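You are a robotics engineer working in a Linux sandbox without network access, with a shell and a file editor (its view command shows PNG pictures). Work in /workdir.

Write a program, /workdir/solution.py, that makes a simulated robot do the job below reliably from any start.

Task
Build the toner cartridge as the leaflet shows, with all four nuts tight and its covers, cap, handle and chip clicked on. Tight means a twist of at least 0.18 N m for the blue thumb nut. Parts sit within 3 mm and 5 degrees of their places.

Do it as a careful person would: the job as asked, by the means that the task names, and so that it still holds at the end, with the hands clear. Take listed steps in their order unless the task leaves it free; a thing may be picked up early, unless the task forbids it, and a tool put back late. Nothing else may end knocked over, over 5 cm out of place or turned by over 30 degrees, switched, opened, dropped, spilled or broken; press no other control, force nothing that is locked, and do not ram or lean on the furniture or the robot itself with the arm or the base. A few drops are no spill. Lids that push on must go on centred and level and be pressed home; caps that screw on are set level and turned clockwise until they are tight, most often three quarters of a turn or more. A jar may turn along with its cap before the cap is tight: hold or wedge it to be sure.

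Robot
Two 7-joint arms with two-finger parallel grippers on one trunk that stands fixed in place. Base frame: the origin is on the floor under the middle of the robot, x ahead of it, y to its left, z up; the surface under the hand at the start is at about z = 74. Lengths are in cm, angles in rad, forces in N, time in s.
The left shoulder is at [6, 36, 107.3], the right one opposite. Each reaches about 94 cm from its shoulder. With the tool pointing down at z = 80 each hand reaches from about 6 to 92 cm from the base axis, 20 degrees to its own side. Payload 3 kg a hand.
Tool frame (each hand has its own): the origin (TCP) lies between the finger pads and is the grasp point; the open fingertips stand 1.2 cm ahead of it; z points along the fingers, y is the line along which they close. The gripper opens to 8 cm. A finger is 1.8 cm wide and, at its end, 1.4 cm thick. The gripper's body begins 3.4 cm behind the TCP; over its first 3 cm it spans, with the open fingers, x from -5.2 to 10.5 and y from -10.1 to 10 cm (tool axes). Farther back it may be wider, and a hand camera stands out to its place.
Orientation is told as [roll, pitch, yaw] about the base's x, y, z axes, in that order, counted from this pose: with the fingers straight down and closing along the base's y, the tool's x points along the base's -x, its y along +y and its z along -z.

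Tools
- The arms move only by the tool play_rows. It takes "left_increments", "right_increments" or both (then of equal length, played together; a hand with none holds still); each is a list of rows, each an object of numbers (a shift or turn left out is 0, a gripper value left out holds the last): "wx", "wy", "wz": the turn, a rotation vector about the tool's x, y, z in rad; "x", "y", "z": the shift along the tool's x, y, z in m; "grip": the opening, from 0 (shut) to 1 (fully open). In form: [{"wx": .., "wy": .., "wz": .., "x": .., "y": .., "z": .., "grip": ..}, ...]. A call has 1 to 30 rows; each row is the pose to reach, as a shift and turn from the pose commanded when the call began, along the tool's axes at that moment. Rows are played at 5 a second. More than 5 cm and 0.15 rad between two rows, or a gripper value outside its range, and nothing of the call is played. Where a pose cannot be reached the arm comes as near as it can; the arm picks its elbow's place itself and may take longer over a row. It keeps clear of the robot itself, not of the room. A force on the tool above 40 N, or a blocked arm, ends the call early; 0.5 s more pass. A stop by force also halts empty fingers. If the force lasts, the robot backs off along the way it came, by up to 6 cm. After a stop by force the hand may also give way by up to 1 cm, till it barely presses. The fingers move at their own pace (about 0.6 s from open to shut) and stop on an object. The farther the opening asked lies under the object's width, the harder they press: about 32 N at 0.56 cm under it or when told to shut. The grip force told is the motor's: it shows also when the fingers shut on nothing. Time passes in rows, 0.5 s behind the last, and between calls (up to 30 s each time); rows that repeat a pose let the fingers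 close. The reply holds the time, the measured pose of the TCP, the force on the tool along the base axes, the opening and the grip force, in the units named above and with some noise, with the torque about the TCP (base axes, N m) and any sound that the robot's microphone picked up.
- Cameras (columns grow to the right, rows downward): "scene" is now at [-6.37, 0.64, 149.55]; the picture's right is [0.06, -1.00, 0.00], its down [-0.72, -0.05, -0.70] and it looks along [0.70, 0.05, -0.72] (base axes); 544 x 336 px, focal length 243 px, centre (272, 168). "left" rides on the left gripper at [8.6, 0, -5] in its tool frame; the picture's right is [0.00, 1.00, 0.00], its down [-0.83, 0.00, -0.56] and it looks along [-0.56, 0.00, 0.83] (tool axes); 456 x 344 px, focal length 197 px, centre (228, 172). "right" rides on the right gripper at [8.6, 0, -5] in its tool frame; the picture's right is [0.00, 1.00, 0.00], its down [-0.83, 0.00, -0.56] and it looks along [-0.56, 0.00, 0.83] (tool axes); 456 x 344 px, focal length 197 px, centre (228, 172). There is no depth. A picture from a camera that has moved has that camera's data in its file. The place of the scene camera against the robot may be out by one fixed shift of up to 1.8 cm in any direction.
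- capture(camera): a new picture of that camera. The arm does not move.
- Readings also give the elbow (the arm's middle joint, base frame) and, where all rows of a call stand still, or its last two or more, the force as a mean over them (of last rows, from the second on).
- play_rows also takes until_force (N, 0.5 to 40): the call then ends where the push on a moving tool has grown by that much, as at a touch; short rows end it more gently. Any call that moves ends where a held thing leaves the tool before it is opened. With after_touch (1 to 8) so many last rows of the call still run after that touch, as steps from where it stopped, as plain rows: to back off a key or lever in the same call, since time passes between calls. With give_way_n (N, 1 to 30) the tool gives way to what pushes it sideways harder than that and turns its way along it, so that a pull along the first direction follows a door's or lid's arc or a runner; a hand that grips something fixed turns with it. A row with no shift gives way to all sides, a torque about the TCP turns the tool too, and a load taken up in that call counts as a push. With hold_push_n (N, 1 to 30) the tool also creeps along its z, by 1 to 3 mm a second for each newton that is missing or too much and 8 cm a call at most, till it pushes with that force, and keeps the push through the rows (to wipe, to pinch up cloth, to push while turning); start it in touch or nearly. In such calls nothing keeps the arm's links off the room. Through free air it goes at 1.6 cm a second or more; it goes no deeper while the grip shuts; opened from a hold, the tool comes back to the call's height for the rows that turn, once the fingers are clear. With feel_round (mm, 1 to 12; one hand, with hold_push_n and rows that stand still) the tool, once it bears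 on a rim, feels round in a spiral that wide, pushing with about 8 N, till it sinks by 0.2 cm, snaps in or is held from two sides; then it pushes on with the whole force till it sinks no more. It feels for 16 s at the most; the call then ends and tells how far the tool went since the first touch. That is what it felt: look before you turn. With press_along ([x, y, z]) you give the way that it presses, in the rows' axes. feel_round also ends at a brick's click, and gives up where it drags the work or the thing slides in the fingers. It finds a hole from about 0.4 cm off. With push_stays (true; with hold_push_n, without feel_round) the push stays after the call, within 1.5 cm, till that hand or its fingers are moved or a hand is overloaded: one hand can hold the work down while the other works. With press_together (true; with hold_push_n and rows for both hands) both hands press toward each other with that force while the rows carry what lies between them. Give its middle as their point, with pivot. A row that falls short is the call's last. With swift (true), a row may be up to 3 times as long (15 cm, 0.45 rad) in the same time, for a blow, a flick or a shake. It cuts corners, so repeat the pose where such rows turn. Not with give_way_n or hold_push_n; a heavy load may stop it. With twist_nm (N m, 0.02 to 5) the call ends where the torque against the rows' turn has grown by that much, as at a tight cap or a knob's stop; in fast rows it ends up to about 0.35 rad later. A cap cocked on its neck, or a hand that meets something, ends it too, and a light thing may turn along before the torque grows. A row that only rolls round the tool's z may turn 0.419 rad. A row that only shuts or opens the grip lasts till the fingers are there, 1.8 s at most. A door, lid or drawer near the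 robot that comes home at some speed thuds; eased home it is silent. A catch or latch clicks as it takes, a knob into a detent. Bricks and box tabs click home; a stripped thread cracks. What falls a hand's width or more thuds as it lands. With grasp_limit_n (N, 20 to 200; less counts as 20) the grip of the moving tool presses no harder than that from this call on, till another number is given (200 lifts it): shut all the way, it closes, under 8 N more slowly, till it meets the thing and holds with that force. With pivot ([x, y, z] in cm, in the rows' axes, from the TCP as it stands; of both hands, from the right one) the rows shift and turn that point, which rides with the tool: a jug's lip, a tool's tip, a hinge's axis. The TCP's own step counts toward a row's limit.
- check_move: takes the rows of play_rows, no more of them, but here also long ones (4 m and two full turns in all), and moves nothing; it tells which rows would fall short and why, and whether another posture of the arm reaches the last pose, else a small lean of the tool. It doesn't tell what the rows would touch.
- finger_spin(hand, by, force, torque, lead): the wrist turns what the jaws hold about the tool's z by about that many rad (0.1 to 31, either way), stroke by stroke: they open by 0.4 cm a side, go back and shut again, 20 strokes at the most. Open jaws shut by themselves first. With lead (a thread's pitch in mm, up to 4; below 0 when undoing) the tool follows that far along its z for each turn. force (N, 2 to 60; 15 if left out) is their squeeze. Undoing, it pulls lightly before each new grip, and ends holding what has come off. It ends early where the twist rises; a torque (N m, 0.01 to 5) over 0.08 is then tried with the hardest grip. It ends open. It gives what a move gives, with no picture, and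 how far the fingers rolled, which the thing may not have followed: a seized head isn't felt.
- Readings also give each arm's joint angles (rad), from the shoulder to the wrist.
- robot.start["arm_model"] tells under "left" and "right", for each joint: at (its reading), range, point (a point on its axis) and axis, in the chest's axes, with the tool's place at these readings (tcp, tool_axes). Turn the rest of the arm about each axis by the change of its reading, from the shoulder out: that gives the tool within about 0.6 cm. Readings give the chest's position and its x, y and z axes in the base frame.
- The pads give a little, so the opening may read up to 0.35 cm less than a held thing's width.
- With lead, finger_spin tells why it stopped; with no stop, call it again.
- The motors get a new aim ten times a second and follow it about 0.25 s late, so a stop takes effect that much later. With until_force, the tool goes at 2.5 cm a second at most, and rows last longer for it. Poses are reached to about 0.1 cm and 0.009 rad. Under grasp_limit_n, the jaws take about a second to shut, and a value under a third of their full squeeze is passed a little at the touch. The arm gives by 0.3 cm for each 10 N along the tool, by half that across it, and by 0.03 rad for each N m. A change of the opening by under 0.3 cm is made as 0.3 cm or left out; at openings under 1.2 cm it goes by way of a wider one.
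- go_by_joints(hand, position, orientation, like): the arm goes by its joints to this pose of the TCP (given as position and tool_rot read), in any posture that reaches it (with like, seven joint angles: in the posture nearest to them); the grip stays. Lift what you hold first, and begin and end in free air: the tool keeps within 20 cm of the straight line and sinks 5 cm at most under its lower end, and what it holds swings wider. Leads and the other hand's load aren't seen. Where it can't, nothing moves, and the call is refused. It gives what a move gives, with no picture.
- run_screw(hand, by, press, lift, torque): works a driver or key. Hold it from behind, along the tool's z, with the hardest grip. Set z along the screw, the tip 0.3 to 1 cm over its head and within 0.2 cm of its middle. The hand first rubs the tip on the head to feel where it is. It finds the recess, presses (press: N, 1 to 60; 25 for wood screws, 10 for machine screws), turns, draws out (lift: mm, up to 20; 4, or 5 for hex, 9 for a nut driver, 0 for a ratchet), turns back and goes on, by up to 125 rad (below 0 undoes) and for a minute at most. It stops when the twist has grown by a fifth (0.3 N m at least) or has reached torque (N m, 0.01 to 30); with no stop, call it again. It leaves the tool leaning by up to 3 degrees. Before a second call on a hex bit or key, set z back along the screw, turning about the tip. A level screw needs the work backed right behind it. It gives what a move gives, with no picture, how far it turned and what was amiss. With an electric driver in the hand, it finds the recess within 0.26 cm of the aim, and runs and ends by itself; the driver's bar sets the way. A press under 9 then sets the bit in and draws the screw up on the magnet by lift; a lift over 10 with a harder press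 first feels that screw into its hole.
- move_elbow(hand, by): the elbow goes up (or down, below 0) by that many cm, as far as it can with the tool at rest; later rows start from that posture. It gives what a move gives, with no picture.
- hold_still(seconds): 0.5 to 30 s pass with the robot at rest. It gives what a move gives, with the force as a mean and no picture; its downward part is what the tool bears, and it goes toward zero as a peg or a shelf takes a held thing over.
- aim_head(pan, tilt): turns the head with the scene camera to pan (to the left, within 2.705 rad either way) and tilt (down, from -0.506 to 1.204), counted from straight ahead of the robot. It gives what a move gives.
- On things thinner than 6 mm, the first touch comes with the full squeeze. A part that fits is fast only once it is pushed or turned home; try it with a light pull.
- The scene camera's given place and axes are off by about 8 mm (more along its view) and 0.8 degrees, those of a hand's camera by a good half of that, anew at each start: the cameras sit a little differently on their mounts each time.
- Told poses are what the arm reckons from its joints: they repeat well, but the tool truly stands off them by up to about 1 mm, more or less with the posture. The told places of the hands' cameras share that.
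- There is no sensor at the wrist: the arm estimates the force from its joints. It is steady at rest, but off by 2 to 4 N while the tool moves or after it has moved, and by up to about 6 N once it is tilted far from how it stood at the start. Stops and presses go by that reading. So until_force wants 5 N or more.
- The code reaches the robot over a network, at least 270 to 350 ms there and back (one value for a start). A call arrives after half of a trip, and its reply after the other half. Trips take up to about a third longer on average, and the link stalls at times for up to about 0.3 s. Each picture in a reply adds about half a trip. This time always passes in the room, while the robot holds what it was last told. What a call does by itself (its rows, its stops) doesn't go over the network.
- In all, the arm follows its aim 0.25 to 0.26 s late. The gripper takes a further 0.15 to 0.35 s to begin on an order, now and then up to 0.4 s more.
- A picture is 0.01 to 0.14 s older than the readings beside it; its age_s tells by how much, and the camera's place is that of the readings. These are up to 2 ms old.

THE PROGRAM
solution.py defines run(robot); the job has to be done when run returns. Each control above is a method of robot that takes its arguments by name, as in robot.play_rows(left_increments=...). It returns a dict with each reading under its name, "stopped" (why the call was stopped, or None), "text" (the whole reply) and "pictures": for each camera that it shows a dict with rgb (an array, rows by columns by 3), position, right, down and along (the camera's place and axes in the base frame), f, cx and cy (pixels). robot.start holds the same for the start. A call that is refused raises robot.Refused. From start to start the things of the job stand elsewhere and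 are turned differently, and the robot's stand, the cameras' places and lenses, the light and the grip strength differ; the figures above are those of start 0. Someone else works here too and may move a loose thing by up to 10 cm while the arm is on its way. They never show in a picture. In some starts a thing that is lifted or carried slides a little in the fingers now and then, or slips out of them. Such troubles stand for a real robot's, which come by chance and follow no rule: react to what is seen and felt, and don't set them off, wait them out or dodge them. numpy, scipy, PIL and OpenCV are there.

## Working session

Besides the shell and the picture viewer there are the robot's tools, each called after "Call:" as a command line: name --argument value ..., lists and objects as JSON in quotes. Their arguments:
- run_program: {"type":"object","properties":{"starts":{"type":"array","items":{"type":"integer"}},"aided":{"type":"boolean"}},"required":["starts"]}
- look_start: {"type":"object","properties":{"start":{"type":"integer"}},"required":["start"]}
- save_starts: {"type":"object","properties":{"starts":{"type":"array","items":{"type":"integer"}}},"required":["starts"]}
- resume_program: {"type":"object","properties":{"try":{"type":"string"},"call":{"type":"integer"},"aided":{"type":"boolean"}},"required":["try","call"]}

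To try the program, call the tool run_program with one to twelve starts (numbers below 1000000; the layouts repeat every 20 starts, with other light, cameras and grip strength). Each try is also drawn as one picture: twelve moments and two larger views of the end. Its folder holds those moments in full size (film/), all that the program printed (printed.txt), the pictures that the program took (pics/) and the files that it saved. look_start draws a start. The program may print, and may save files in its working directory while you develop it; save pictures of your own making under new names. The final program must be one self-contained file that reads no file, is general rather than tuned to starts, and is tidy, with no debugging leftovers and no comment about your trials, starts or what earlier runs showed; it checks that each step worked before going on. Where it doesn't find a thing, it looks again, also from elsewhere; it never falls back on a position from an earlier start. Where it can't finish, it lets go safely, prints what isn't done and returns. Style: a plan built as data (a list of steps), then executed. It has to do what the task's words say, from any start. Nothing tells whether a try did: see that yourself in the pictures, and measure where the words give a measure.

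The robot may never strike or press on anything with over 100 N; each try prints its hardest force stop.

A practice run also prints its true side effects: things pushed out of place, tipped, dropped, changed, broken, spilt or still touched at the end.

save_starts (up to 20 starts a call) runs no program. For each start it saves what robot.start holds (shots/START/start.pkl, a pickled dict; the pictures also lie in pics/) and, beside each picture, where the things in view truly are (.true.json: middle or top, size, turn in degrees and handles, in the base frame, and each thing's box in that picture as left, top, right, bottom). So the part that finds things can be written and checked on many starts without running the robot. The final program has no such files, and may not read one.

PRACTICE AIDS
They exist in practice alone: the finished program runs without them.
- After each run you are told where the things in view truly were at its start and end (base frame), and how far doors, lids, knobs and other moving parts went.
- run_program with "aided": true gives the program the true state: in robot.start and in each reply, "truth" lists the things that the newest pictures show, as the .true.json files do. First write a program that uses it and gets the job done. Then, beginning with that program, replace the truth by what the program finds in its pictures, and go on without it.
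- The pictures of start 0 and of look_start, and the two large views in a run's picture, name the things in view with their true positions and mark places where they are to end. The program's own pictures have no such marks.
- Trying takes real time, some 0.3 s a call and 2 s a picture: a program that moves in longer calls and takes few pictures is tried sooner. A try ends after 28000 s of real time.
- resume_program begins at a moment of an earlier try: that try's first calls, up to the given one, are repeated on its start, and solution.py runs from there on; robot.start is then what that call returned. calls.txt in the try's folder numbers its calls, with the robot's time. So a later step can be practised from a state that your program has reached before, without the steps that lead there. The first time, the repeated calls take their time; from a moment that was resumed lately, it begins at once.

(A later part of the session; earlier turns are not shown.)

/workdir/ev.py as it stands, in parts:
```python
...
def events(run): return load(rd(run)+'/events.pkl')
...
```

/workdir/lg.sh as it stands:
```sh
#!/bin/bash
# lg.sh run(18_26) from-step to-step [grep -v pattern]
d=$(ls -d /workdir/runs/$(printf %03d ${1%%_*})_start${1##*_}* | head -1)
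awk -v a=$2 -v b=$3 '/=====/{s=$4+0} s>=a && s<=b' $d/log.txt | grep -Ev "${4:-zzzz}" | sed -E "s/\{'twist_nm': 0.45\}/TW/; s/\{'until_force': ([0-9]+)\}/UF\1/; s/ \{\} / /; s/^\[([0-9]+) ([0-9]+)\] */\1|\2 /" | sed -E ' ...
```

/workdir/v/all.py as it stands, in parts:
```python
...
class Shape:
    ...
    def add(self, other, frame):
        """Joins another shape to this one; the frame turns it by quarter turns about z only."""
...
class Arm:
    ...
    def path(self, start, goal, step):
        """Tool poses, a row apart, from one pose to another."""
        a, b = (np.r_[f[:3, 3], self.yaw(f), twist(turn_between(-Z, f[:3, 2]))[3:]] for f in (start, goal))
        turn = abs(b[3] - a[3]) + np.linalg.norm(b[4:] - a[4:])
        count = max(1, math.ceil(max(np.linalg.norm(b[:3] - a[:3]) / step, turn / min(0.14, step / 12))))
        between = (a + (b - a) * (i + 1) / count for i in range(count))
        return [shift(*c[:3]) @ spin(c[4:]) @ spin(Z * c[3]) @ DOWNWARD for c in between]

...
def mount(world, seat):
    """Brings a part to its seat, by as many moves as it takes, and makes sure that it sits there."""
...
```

View /workdir/v/e.png

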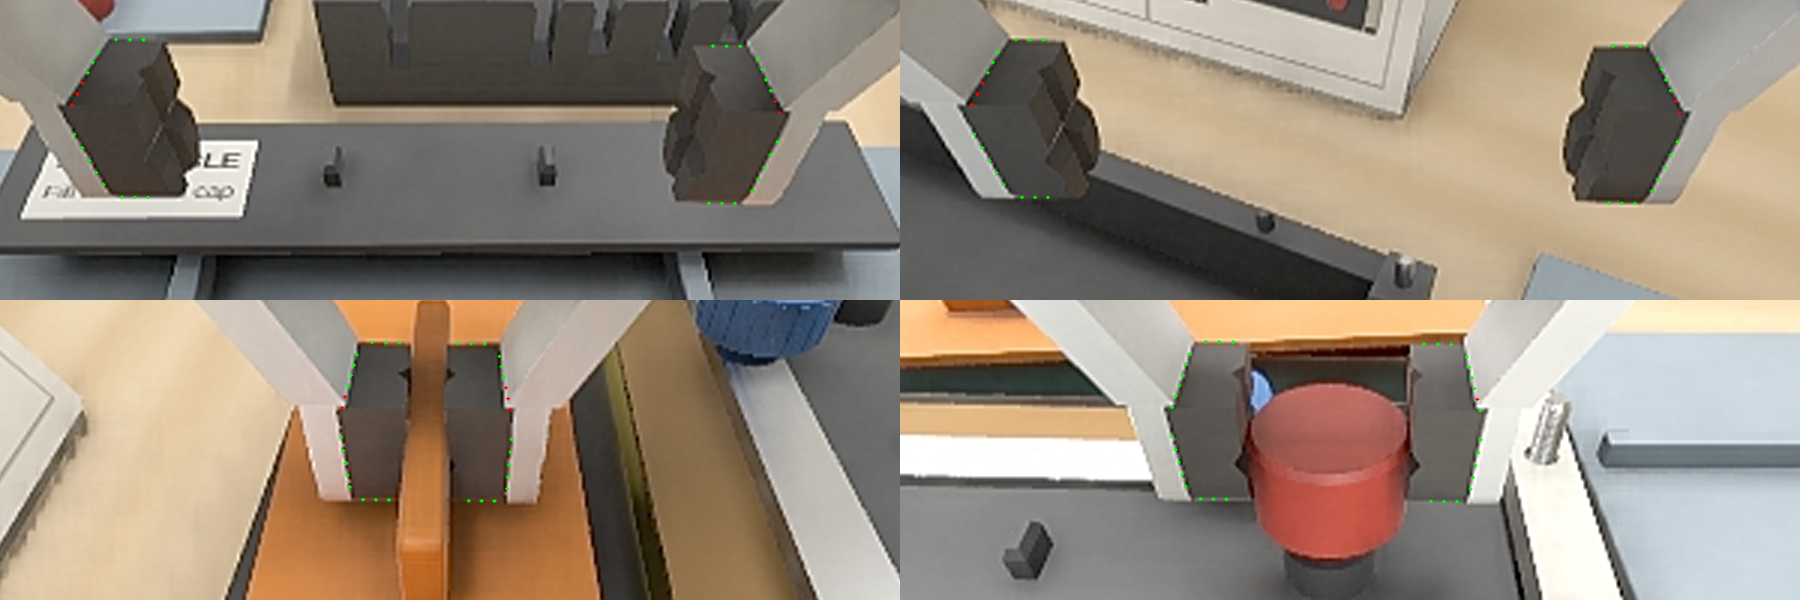

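```bash
cd /workdir && W=140 ./lg.sh 19_243 19 21 "is_on False|refind.*housing True|until_force': 8|route.*seat=False" | awk '!/\. [rl] at/ || /snap|click/' | head -105
```

```text
40|84 ===== 19 click on the drum guard
40|84 route right seat=True c1.67 w5.94 lean[.2,.2] tool[66.93,-23.35,77.35] to[76.28,4.72,77.71] 
44|92 refind #9 guard True 0.86/1.32 d[.14,.07,-.02][0,.0,-.001] at[67.07,-23.23,76.49] err[.07,-.03,-.01] 
44|92 route right seat=True c1.64 w5.94 lean[.2,.2] tool[67.07,-23.28,77.34] to[76.28,4.72,77.71] 
47|99 take op 5.93 f 28.7 
49|104 hold #10 guard  0.76/0.71 d[.01,-.01,.02][.01,.002,-.003] at[76.29,4.74,81.42] slant0.01 err[-.01,.04,.02] 
52|108 hold #12 guard  0.83/0.66 d[0,.01,.01][-.001,.001,-.001] at[76.28,4.73,79.35] err[-.02,.03,-.05] 
55|113 . r UF7 at [76.41,4.84,80.0] F [.7,.7,.7] M [-.02,-.01,-.07] op 5.93 29.0 STOP r3 force  
56|113 hold #14 guard  0.82/0.69 d[0,-.01,-.01][.003,-.004,.001] at[76.43,4.83,79.16] slant0.01 err[-.07,.03,-.04] 
57|115 put_on False rel[-.04,.01,2.25] 
59|116 hold #15 guard  0.81/0.68 d[0,-.01,0][.002,.001,-.001] at[76.39,4.76,81.32] err[-.11,-.04,-.08] 
61|119 hold #17 guard  0.83/0.68 d[0,.01,0][-.002,.003,0] at[76.43,4.75,79.29] err[-.07,-.05,-.01] 
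62|121 . r UF7 at [76.44,4.81,79.99] F [.2,2.4,.9] M [-.34,-.04,.08] op 5.93 28.8 STOP r3 force  
63|121 hold #19 guard  0.83/0.63 d[0,.03,.02][.002,-.002,0] at[76.48,4.79,79.17] slant0.01 err[-.02,-.01,-.03] 
64|124 put_on False rel[0,.11,2.33] 
66|125 hold #20 guard  0.81/0.59 d[0,-.01,0][.002,.001,0] at[76.18,4.72,81.27] err[-.02,.02,-.03] 
68|127 hold #22 guard  0.83/0.66 d[0,.01,.03][-.002,0,.001] at[76.22,4.78,79.39] slant0.01 err[.02,-.02,-.01] 
69|130 . r UF7 at [76.3,4.84,79.56] F [-1.3,.4,2.2] M [-.18,-.3,.03] op 5.93 29.4   
70|130 hold #24 guard  0.84/0.59 d[0,-.02,-.05][.002,-.001,.001] at[76.31,4.83,78.72] slant0.01 err[-.09,.03,.02] 
70|130 put_on True rel[-.04,-.05,.17] 
77|139 . r at [76.39,4.92,79.42] F [-7.0,-4.0,26.5] M [-.3,.12,-.26] op 5.93 28.9  snap 
79|141 push True 
81|144 is_on True 
85|149 refind #26 guard True 0.89/1.30 d[0,.07,.07][0,.0,.005] at[76.44,4.79,78.62] err[-.06,-.11,.02] 
85|149 is_on True 
85|149 ===== 20 click on the chip
90|160 refind #27 chip True 0.76/0.97 d[.14,.11,1.59][3.142,0,.003] at[48.94,13.49,75.14] slant1.57 err 
93|167 take op 2.55 f 29.0 
95|171 hold #28 chip  0.74/0.65 d[-.06,-.08,-.25][-.053,-.011,-.005] at[51.96,19.42,77.41] slant0.44 err 
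96|174 . r UF7 at [51.41,19.06,76.05] F [2.3,.4,2.7] M [-.4,.3,.06] op 2.55 29.1 STOP r5 force  
98|177 set_down None 
98|177 route right seat=True c2.26 w2.58 lean[.31,.13] tool[51.88,19.42,76.3] to[62.59,14.43,75.65] 
102|182 refind #29 chip True 0.68/0.86 d[-.02,0,-.01][.443,.014,0] at[51.67,19.3,75.29] err 
102|182 route right seat=True c1.36 w2.58 lean[0,.0] tool[51.32,19.1,76.29] to[62.59,14.43,75.65] 
105|188 take op 2.53 f 28.6 
107|191 hold #30 chip  0.65/0.83 d[.09,.32,-.06][-.084,.012,.007] at[62.29,14.55,79.32] slant0.08 err 
107|191 put_on TROUBLE the chip can't be mounted as it is held
109|194 hold #32 chip  0.75/0.70 d[.01,-.76,.39][-.954,0,.008] at[51.76,19.39,77.46] slant0.95 err 
110|197 . r UF7 at [51.85,19.26,76.28] F [0,.3,1.1] M [.03,-.03,.01] op 2.53 29.3 STOP r6 force  
112|201 set_down None 
112|201 route right seat=True c2.86 w2.58 lean[.82,.13] tool[51.46,19.17,76.27] to[62.58,14.58,75.66] 
116|204 refind #33 chip True 0.78/0.80 d[-.04,-.71,1.06][-.022,-2.789,-1.439] at[52.01,19.45,75.32] slant3.14 err 
119|212 take op 2.57 f 28.8 
121|218 hold #34 chip  0.83/0.04 d[0,-.06,.01][-.014,0,.0] at[54.13,-22.75,77.35] slant1.82 err 
123|221 . r UF7 at [54.96,-22.6,76.21] F [-.3,.4,-.7] M [-.09,-.15,.03] op 2.57 29.1   
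125|225 set_down None 
129|229 refind #35 chip True 0.77/1.07 d[-.05,-.08,1.28][-.002,-3.107,.407] at[54.47,-22.69,75.17] slant1.57 err 
134|243 take op 2.55 f 29.3 
136|249 hold #36 chip  0.83/-.04 d[0,0,-.02][-.005,0,0] at[54.23,-22.89,77.6] slant0.39 err 
138|253 . r UF7 at [54.91,-23.17,76.39] F [0,1.2,.7] M [-.14,-.04,-.03] op 2.55 29.5   
140|256 set_down None 
140|256 route right seat=True c1.93 w2.58 lean[.39,0] tool[54.25,-22.79,76.68] to[62.58,14.58,75.66] 
144|260 refind #37 chip True 0.73/0.95 d[.07,.06,-.37][.393,.006,-.014] at[54.62,-22.92,75.29] err 
144|260 route right seat=True c1.50 w2.58 lean[0,.0] tool[54.27,-22.71,76.29] to[62.58,14.58,75.66] 
147|266 take op 2.53 f 29.1 
149|271 hold #38 chip  0.69/0.83 d[.11,.13,.07][-.095,0,-.001] at[62.54,14.71,79.45] slant0.10 err 
149|271 put_on TROUBLE the chip can't be mounted as it is held
151|275 hold #40 chip  0.74/0.61 d[0,-.04,-.03][.003,0,0] at[54.68,-22.99,77.41] err 
153|279 . r UF7 at [54.43,-22.92,76.43] F [-.3,2.6,1.1] M [-.29,-.13,-.01] op 2.53 29.3   
155|282 set_down None 
155|282 route right seat=True c1.43 w2.58 lean[0,.0] tool[54.28,-22.7,76.46] to[62.54,14.59,75.69] 
159|286 refind #41 chip True 0.70/0.86 d[-.01,-.05,-.15][-.002,-.002,-.005] at[54.65,-22.94,75.3] err 
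159|286 route right seat=True c1.50 w2.58 lean[0,.0] tool[54.31,-22.73,76.3] to[62.54,14.59,75.69] 
162|292 take op 2.53 f 28.5 
164|296 hold #42 chip  0.73/0.83 d[.13,.11,.08][-.098,.004,0] at[62.3,14.68,79.55] slant0.09 err 
164|296 put_on TROUBLE the chip can't be mounted as it is held
166|300 hold #44 chip  0.72/0.69 d[-.01,-.04,-.03][.003,0,0] at[54.6,-22.94,77.29] slant0.01 err 
168|304 . r UF7 at [54.44,-22.99,76.35] F [-.2,1.2,.3] M [-.08,-.02,.01] op 2.53 29.0   
170|307 set_down None 
170|307 route right seat=True c1.45 w2.58 lean[.01,0] tool[54.32,-22.76,76.38] to[62.54,14.58,75.65] 
174|311 refind #45 chip True 0.71/0.86 d[-.05,-.1,-.04][-.004,.004,-.008] at[54.72,-23.05,75.34] err 
174|311 route right seat=True c1.49 w2.58 lean[0,.0] tool[54.38,-22.84,76.34] to[62.54,14.58,75.65] 
177|317 take op 2.53 f 29.0 
179|321 hold #46 chip  0.72/0.81 d[.06,.06,.02][-.073,.002,.004] at[62.48,14.74,79.37] slant0.08 err 
182|325 hold #48 chip  0.97/0.47 d[-.01,.9,-.32][-.441,-.001,0] at[61.42,14.61,77.04] slant0.44 err 
182|325 put_on TROUBLE the chip can't be mounted as it is held
184|328 hold #50 chip  0.89/0.90 d[.05,.05,-.56][-.046,-.007,-.002] at[52.25,19.47,77.12] slant0.44 err 
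187|333 . r UF7 at [53.15,19.44,77.37] F [.1,1.1,.4] M [-.13,-.03,-.15] op 2.53 29.2   
189|337 set_down None 
189|337 route right seat=True c1.85 w2.58 lean[.39,0] tool[52.12,19.52,76.61] to[62.57,14.59,75.67] 
193|340 refind #51 chip True 0.84/1.13 d[-.08,-.39,.19][.015,-1.747,-2.6] at[51.95,19.43,75.17] slant1.57 err 
197|349 take op 2.55 f 29.2 
199|354 hold #52 chip  0.78/0.09 d[0,.02,.03][-.003,0,0] at[52.02,19.49,77.57] slant0.38 err 
201|358 . r UF7 at [52.13,18.68,76.27] F [0,1.7,.3] M [-.33,.08,-.06] op 2.55 29.5   
203|361 set_down None 
203|361 route right seat=True c1.64 w2.58 lean[.26,.13] tool[52.13,19.3,76.61] to[62.57,14.59,75.67] 
207|365 refind #53 chip True 0.70/0.83 d[-.1,.04,-.31][.001,.607,3.065] at[52.22,18.99,75.32] err 
207|365 route right seat=True c1.44 w2.58 lean[0,.0] tool[52.23,19.39,76.32] to[62.57,14.59,75.67] 
212|374 take op 2.55 f 29.3 
214|379 hold #54 chip  0.73/0.72 d[.02,.11,.04][-.04,.008,-.013] at[62.38,14.55,79.48] slant0.04 err 
214|379 put_on TROUBLE the chip can't be mounted as it is held
216|384 hold #56 chip  0.67/0.70 d[.01,-.04,0][-.001,0,.0] at[52.18,18.93,77.52] err 
218|387 . r UF7 at [52.19,19.25,76.38] F [1.1,.8,.5] M [-.05,0,-.08] op 2.53 28.6   
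220|391 set_down None 
220|391 STOP the chip is not home
220|391 ===== 21 click on the handle
224|396 refind #57 handle True 0.82/1.14 d[.06,-.01,-.01][.006,0,-3.142] at[51.15,4.13,75.4] slant1.57 err 
228|404 take op 7.17 f 29.5 
230|409 hold #58 handle  0.72/0.61 d[-.02,-.07,-.34][.02,-.003,.002] at[67.16,-22.83,77.34] slant1.59 err 
234|416 . r UF7 at [66.97,-22.93,76.34] F [-.4,.7,.4] M [.06,-.12,.02] op 7.17 28.6   
236|419 set_down None 
240|423 refind #59 handle True 0.78/1.22 d[.11,-.09,.38][.012,-.01,-3.139] at[66.56,-23.14,75.41] slant1.57 err 
243|430 take op 7.16 f 28.6 
245|435 hold #60 handle  0.85/0.89 d[-.01,-.97,-.47][-.298,.007,-.004] at[66.89,-23.19,77.49] slant0.09 err 
247|439 . r UF7 at [66.91,-22.39,78.13] F [1.3,.3,.5] M [.15,-.07,-.11] op 7.16 29.3   
```

```bash
cd /workdir && cp -r src old/src_ctx5
cat ed.py t3.py; cat > v/a11.py <<'EOF'
import sys;sys.path.insert(0,'/workdir')
from ev import *
# things that jumped while far from the hands
for d in sorted(glob.glob('runs/01[789]*')):
    try: es=events(d)
    except Exception: continue
    first={};out=set()
    for i,e in enumerate(es):
        for q in e['truth']:
            n=q['name'];c=np.array(q['centre'])
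            if n not in first: first[n]=c
            elif np.linalg.norm(c-first[n])>1.5 and dict(bar='bearing',drum='imaging').get(e['name'],e['name']) not in n and e['name']!='housing' or 'housing' in n and np.linalg.norm(c-first[n])>1.5: out.add(f"{n[:14]}@{i}:{(c-first[n]).round(1)}")
            first[n]=c
    print(d[5:],sorted(out)[:8])
print([q['name'] for q in es[0]['truth']])
EOF
python3 v/a11.py
```

```text
def sub(p,*pairs):
    p='/workdir/src/'+p;s=open(p).read()
    for a,b in zip(pairs[::2],pairs[1::2]):
        assert s.count(a)>=1,(p,a);s=s.replace(a,b)
    open(p,'w').write(s)
def cut(p,a,b,new):
    p='/workdir/src/'+p;s=open(p).read();i=s.index(a);j=s.index(b,i+1) if b else len(s)
    open(p,'w').write(s[:i]+new+s[j:])
# offline survey on saved pictures of run 016
from dev import *
NM=dict(housing='housing',auger='auger',supply='supply',developer='developer',charge='charge',drum='imaging',bar='bearing',lid='lid',metering='metering',guard='guard',nut='nut',cap='cap',chip='chip',handle='handle')
def err(b,T):
    c=[np.array(q['centre']) for q in T if NM.get(b.name,'#') in q['name']]
    return min((b.centre-x for x in c),key=np.linalg.norm) if c else np.full(3,np.nan)
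class FR:
    def __init__(s,n): s.start=load(f'shots/{n%20}/start.pkl')
def offline(s):
    out,T=load(f'runs/016_start{s}/survey.pkl');w=World(FR(s));P=[]
    def view(arm,*a,**k):
        o=out[len(P)];assert o['hand']==arm.name
        if arm.cast is None: arm.cast=colour_cast(o['pic']['rgb'])
        P.append(Picture(o['pic'],o['hand'],arm.mount,arm.cast,[(hand_shape(round(o['opening'],1),False),o['tool'])]));return P[-1]
    w.view=view;survey(w);return w,P,T
if __name__=='__main__':
  ims=[]
  for s in map(int,sys.argv[1:]):
    t=time.time();w,P,T=offline(s)
    print('---',s,round(time.time()-t,1),len(w.loose),'leaflet',w.standing['leaflet'].frame[:3,3])
    print('; '.join(f'{b.name} {b.merit:.2f}'+(f' sl{slant(b.frame):.2f}' if slant(b.frame)>.02 else '')+(f' ERR{err(b,T).round(2)}' if np.linalg.norm(err(b,T))>.25 and b.name!='housing' else '') for b in w.bodies))
    ims+=[overlay(p,w.bodies,s=1.3) for p in (P[2],P[4],P[5])]
    pickle.dump([(b.name,b.frame) for b in w.bodies],open(f'v/world{s}.pkl','wb'))
  tile(ims,f'v/a{sys.argv[1]}.png',3)
017_start20 ['bearing bar@10:[-16.   -1.2   0. ]', 'bearing bar@10:[16.   1.2  0. ]', 'bearing bar@12:[-16.   -1.2   0. ]', 'bearing bar@12:[16.   1.2  0. ]', 'bearing bar@13:[-16.   -1.2   0. ]', 'bearing bar@13:[16.   1.2  0. ]', 'bearing bar@14:[-16.   -1.2   0. ]', 'bearing bar@14:[16.   1.2  0. ]']
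017_start22 ['bearing bar@2:[-15.9   1.8   0. ]', 'bearing bar@2:[15.9 -1.8  0. ]', 'bearing bar@3:[-15.9   1.8   0. ]', 'bearing bar@3:[15.9 -1.8  0. ]', 'bearing bar@5:[-15.9   1.8   0. ]', 'bearing bar@5:[15.9 -1.8  0. ]', 'bearing bar@7:[-15.9   1.8   0. ]', 'bearing bar@7:[15.9 -1.8  0. ]']
017_start24 ['bearing bar@10:[-16.    0.5   0. ]', 'bearing bar@10:[16.  -0.5  0. ]', 'bearing bar@11:[-16.    0.5   0. ]', 'bearing bar@11:[16.  -0.5  0. ]', 'bearing bar@12:[-16.    0.5   0. ]', 'bearing bar@12:[16.  -0.5  0. ]', 'bearing bar@13:[-16.    0.5   0. ]', 'bearing bar@13:[16.  -0.5  0. ]']
017_start243 ['bearing bar@1:[-16.   0.   0.]', 'bearing bar@1:[16.  0.  0.]', 'bearing bar@2:[-16.   0.   0.]', 'bearing bar@2:[16.  0.  0.]', 'bearing bar@4:[-16.   0.   0.]', 'bearing bar@4:[16.  0.  0.]', 'bearing bar@6:[-16.   0.   0.]', 'bearing bar@6:[16.  0.  0.]']
018_start21 ['bearing bar@10:[-16.   -0.6   0. ]', 'bearing bar@10:[16.   0.6  0. ]', 'bearing bar@11:[-16.   -0.6   0. ]', 'bearing bar@11:[16.   0.6  0. ]', 'bearing bar@13:[-16.   -0.6   0. ]', 'bearing bar@13:[16.   0.6  0. ]', 'bearing bar@15:[-16.   -0.6   0. ]', 'bearing bar@15:[16.   0.6  0. ]']
018_start24 ['bearing bar@10:[-16.    0.5   0. ]', 'bearing bar@10:[16.  -0.5  0. ]', 'bearing bar@11:[-16.    0.5   0. ]', 'bearing bar@11:[16.  -0.5  0. ]', 'bearing bar@13:[-16.    0.5   0. ]', 'bearing bar@13:[16.  -0.5  0. ]', 'bearing bar@15:[-16.    0.5   0. ]', 'bearing bar@15:[16.  -0.5  0. ]']
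018_start243 ['bearing bar@10:[-16.   0.   0.]', 'bearing bar@10:[16.  0.  0.]', 'bearing bar@11:[-16.   0.   0.]', 'bearing bar@11:[16.  0.  0.]', 'bearing bar@13:[-16.   0.   0.]', 'bearing bar@13:[16.  0.  0.]', 'bearing bar@14:[-16.   0.   0.]', 'bearing bar@14:[16.  0.  0.]']
018_start26 ['bearing bar@10:[-16.   0.   0.]', 'bearing bar@10:[16.  0.  0.]', 'bearing bar@12:[-16.   0.   0.]', 'bearing bar@12:[16.  0.  0.]', 'bearing bar@14:[-16.   0.   0.]', 'bearing bar@14:[16.  0.  0.]', 'bearing bar@16:[-16.   0.   0.]', 'bearing bar@16:[16.  0.  0.]']
019_start21 ['bearing bar@101:[-16.   -0.6   0. ]', 'bearing bar@101:[16.   0.6  0. ]', 'bearing bar@102:[-16.   -0.6   0. ]', 'bearing bar@102:[16.   0.6  0. ]', 'bearing bar@103:[-16.   -0.6   0. ]', 'bearing bar@103:[16.   0.6  0. ]', 'bearing bar@105:[-16.   -0.6   0. ]', 'bearing bar@105:[16.   0.6  0. ]']
019_start243 ['bearing bar@10:[-16.   0.   0.]', 'bearing bar@10:[16.  0.  0.]', 'bearing bar@12:[-16.   0.   0.]', 'bearing bar@12:[16.  0.  0.]', 'bearing bar@14:[-16.   0.   0.]', 'bearing bar@14:[16.  0.  0.]', 'bearing bar@15:[-16.   0.   0.]', 'bearing bar@15:[16.  0.  0.]']
019_start25 ['bearing bar@101:[ -3.1 -26.4   0. ]', 'bearing bar@101:[ 3.1 26.4  0. ]', 'bearing bar@103:[ -3.1 -26.4   0. ]', 'bearing bar@103:[ 3.1 26.4  0. ]', 'bearing bar@105:[ -3.1 -26.4   0. ]', 'bearing bar@105:[ 3.1 26.4  0. ]', 'bearing bar@106:[ -3.1 -26.4   0. ]', 'bearing bar@106:[ 3.1 26.4  0. ]']
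019_start27 ['bearing bar@10:[-16.    0.8   0. ]', 'bearing bar@10:[16.  -0.8  0. ]', 'bearing bar@11:[-16.    0.8   0. ]', 'bearing bar@11:[16.  -0.8  0. ]', 'bearing bar@13:[-16.    0.8   0. ]', 'bearing bar@13:[16.  -0.8  0. ]', 'bearing bar@15:[-16.    0.8   0. ]', 'bearing bar@15:[16.  -0.8  0. ]']
019_start28 ['bearing bar@101:[  0.9 -26.6   0. ]', 'bearing bar@101:[-0.9 26.6  0. ]', 'bearing bar@103:[  0.9 -26.6   0. ]', 'bearing bar@103:[-0.9 26.6  0. ]', 'bearing bar@104:[  0.9 -26.6   0. ]', 'bearing bar@104:[-0.9 26.6  0. ]', 'bearing bar@106:[  0.9 -26.6   0. ]', 'bearing bar@106:[-0.9 26.6  0. ]']
019_start29 ['bearing bar@10:[-16.    0.3   0. ]', 'bearing bar@10:[16.  -0.3  0. ]', 'bearing bar@11:[-16.    0.3   0. ]', 'bearing bar@11:[16.  -0.3  0. ]', 'bearing bar@13:[-16.    0.3   0. ]', 'bearing bar@13:[16.  -0.3  0. ]', 'bearing bar@15:[-16.    0.3   0. ]', 'bearing bar@15:[16.  -0.3  0. ]']
['cartridge housing', 'toner auger', 'supply roller', 'developer roller', 'imaging drum', 'charge roller', 'metering bar', 'bearing bar', 'bearing bar', 'hopper lid', 'drum guard', 'blue thumb nut', 'blue thumb nut', 'blue thumb nut', 'blue thumb nut', 'filler cap']
```

```bash
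cd /workdir; ls; wc -l src/*
```

```text
ba.py
build.py
cal203.pkl
dbg.py
dev.py
dims1.py
dims2.py
dims3.py
dims4.py
dims5.py
dims6.py
dry.py
ed.py
ev.py
g.py
lg.sh
lib0.py
m.py
old
only.sh
pal.py
pics
resume.py
runs
shots
solution.py
src
start0
t1.py
t2.py
t3.py
t4.py
t5.py
t6.py
v
views1.py
x1.py
x2.py
x3.py
x4.py
x5.py
x6.py
xlib.py
  302 src/10_geometry.py
  129 src/20_shapes.py
  219 src/30_fit.py
  146 src/40_kinds.py
  113 src/45_search.py
  141 src/50_arms.py
  203 src/60_world.py
  167 src/70_planning.py
   78 src/80_survey.py
  351 src/85_skills.py
   63 src/90_plan.py
 1912 total
```

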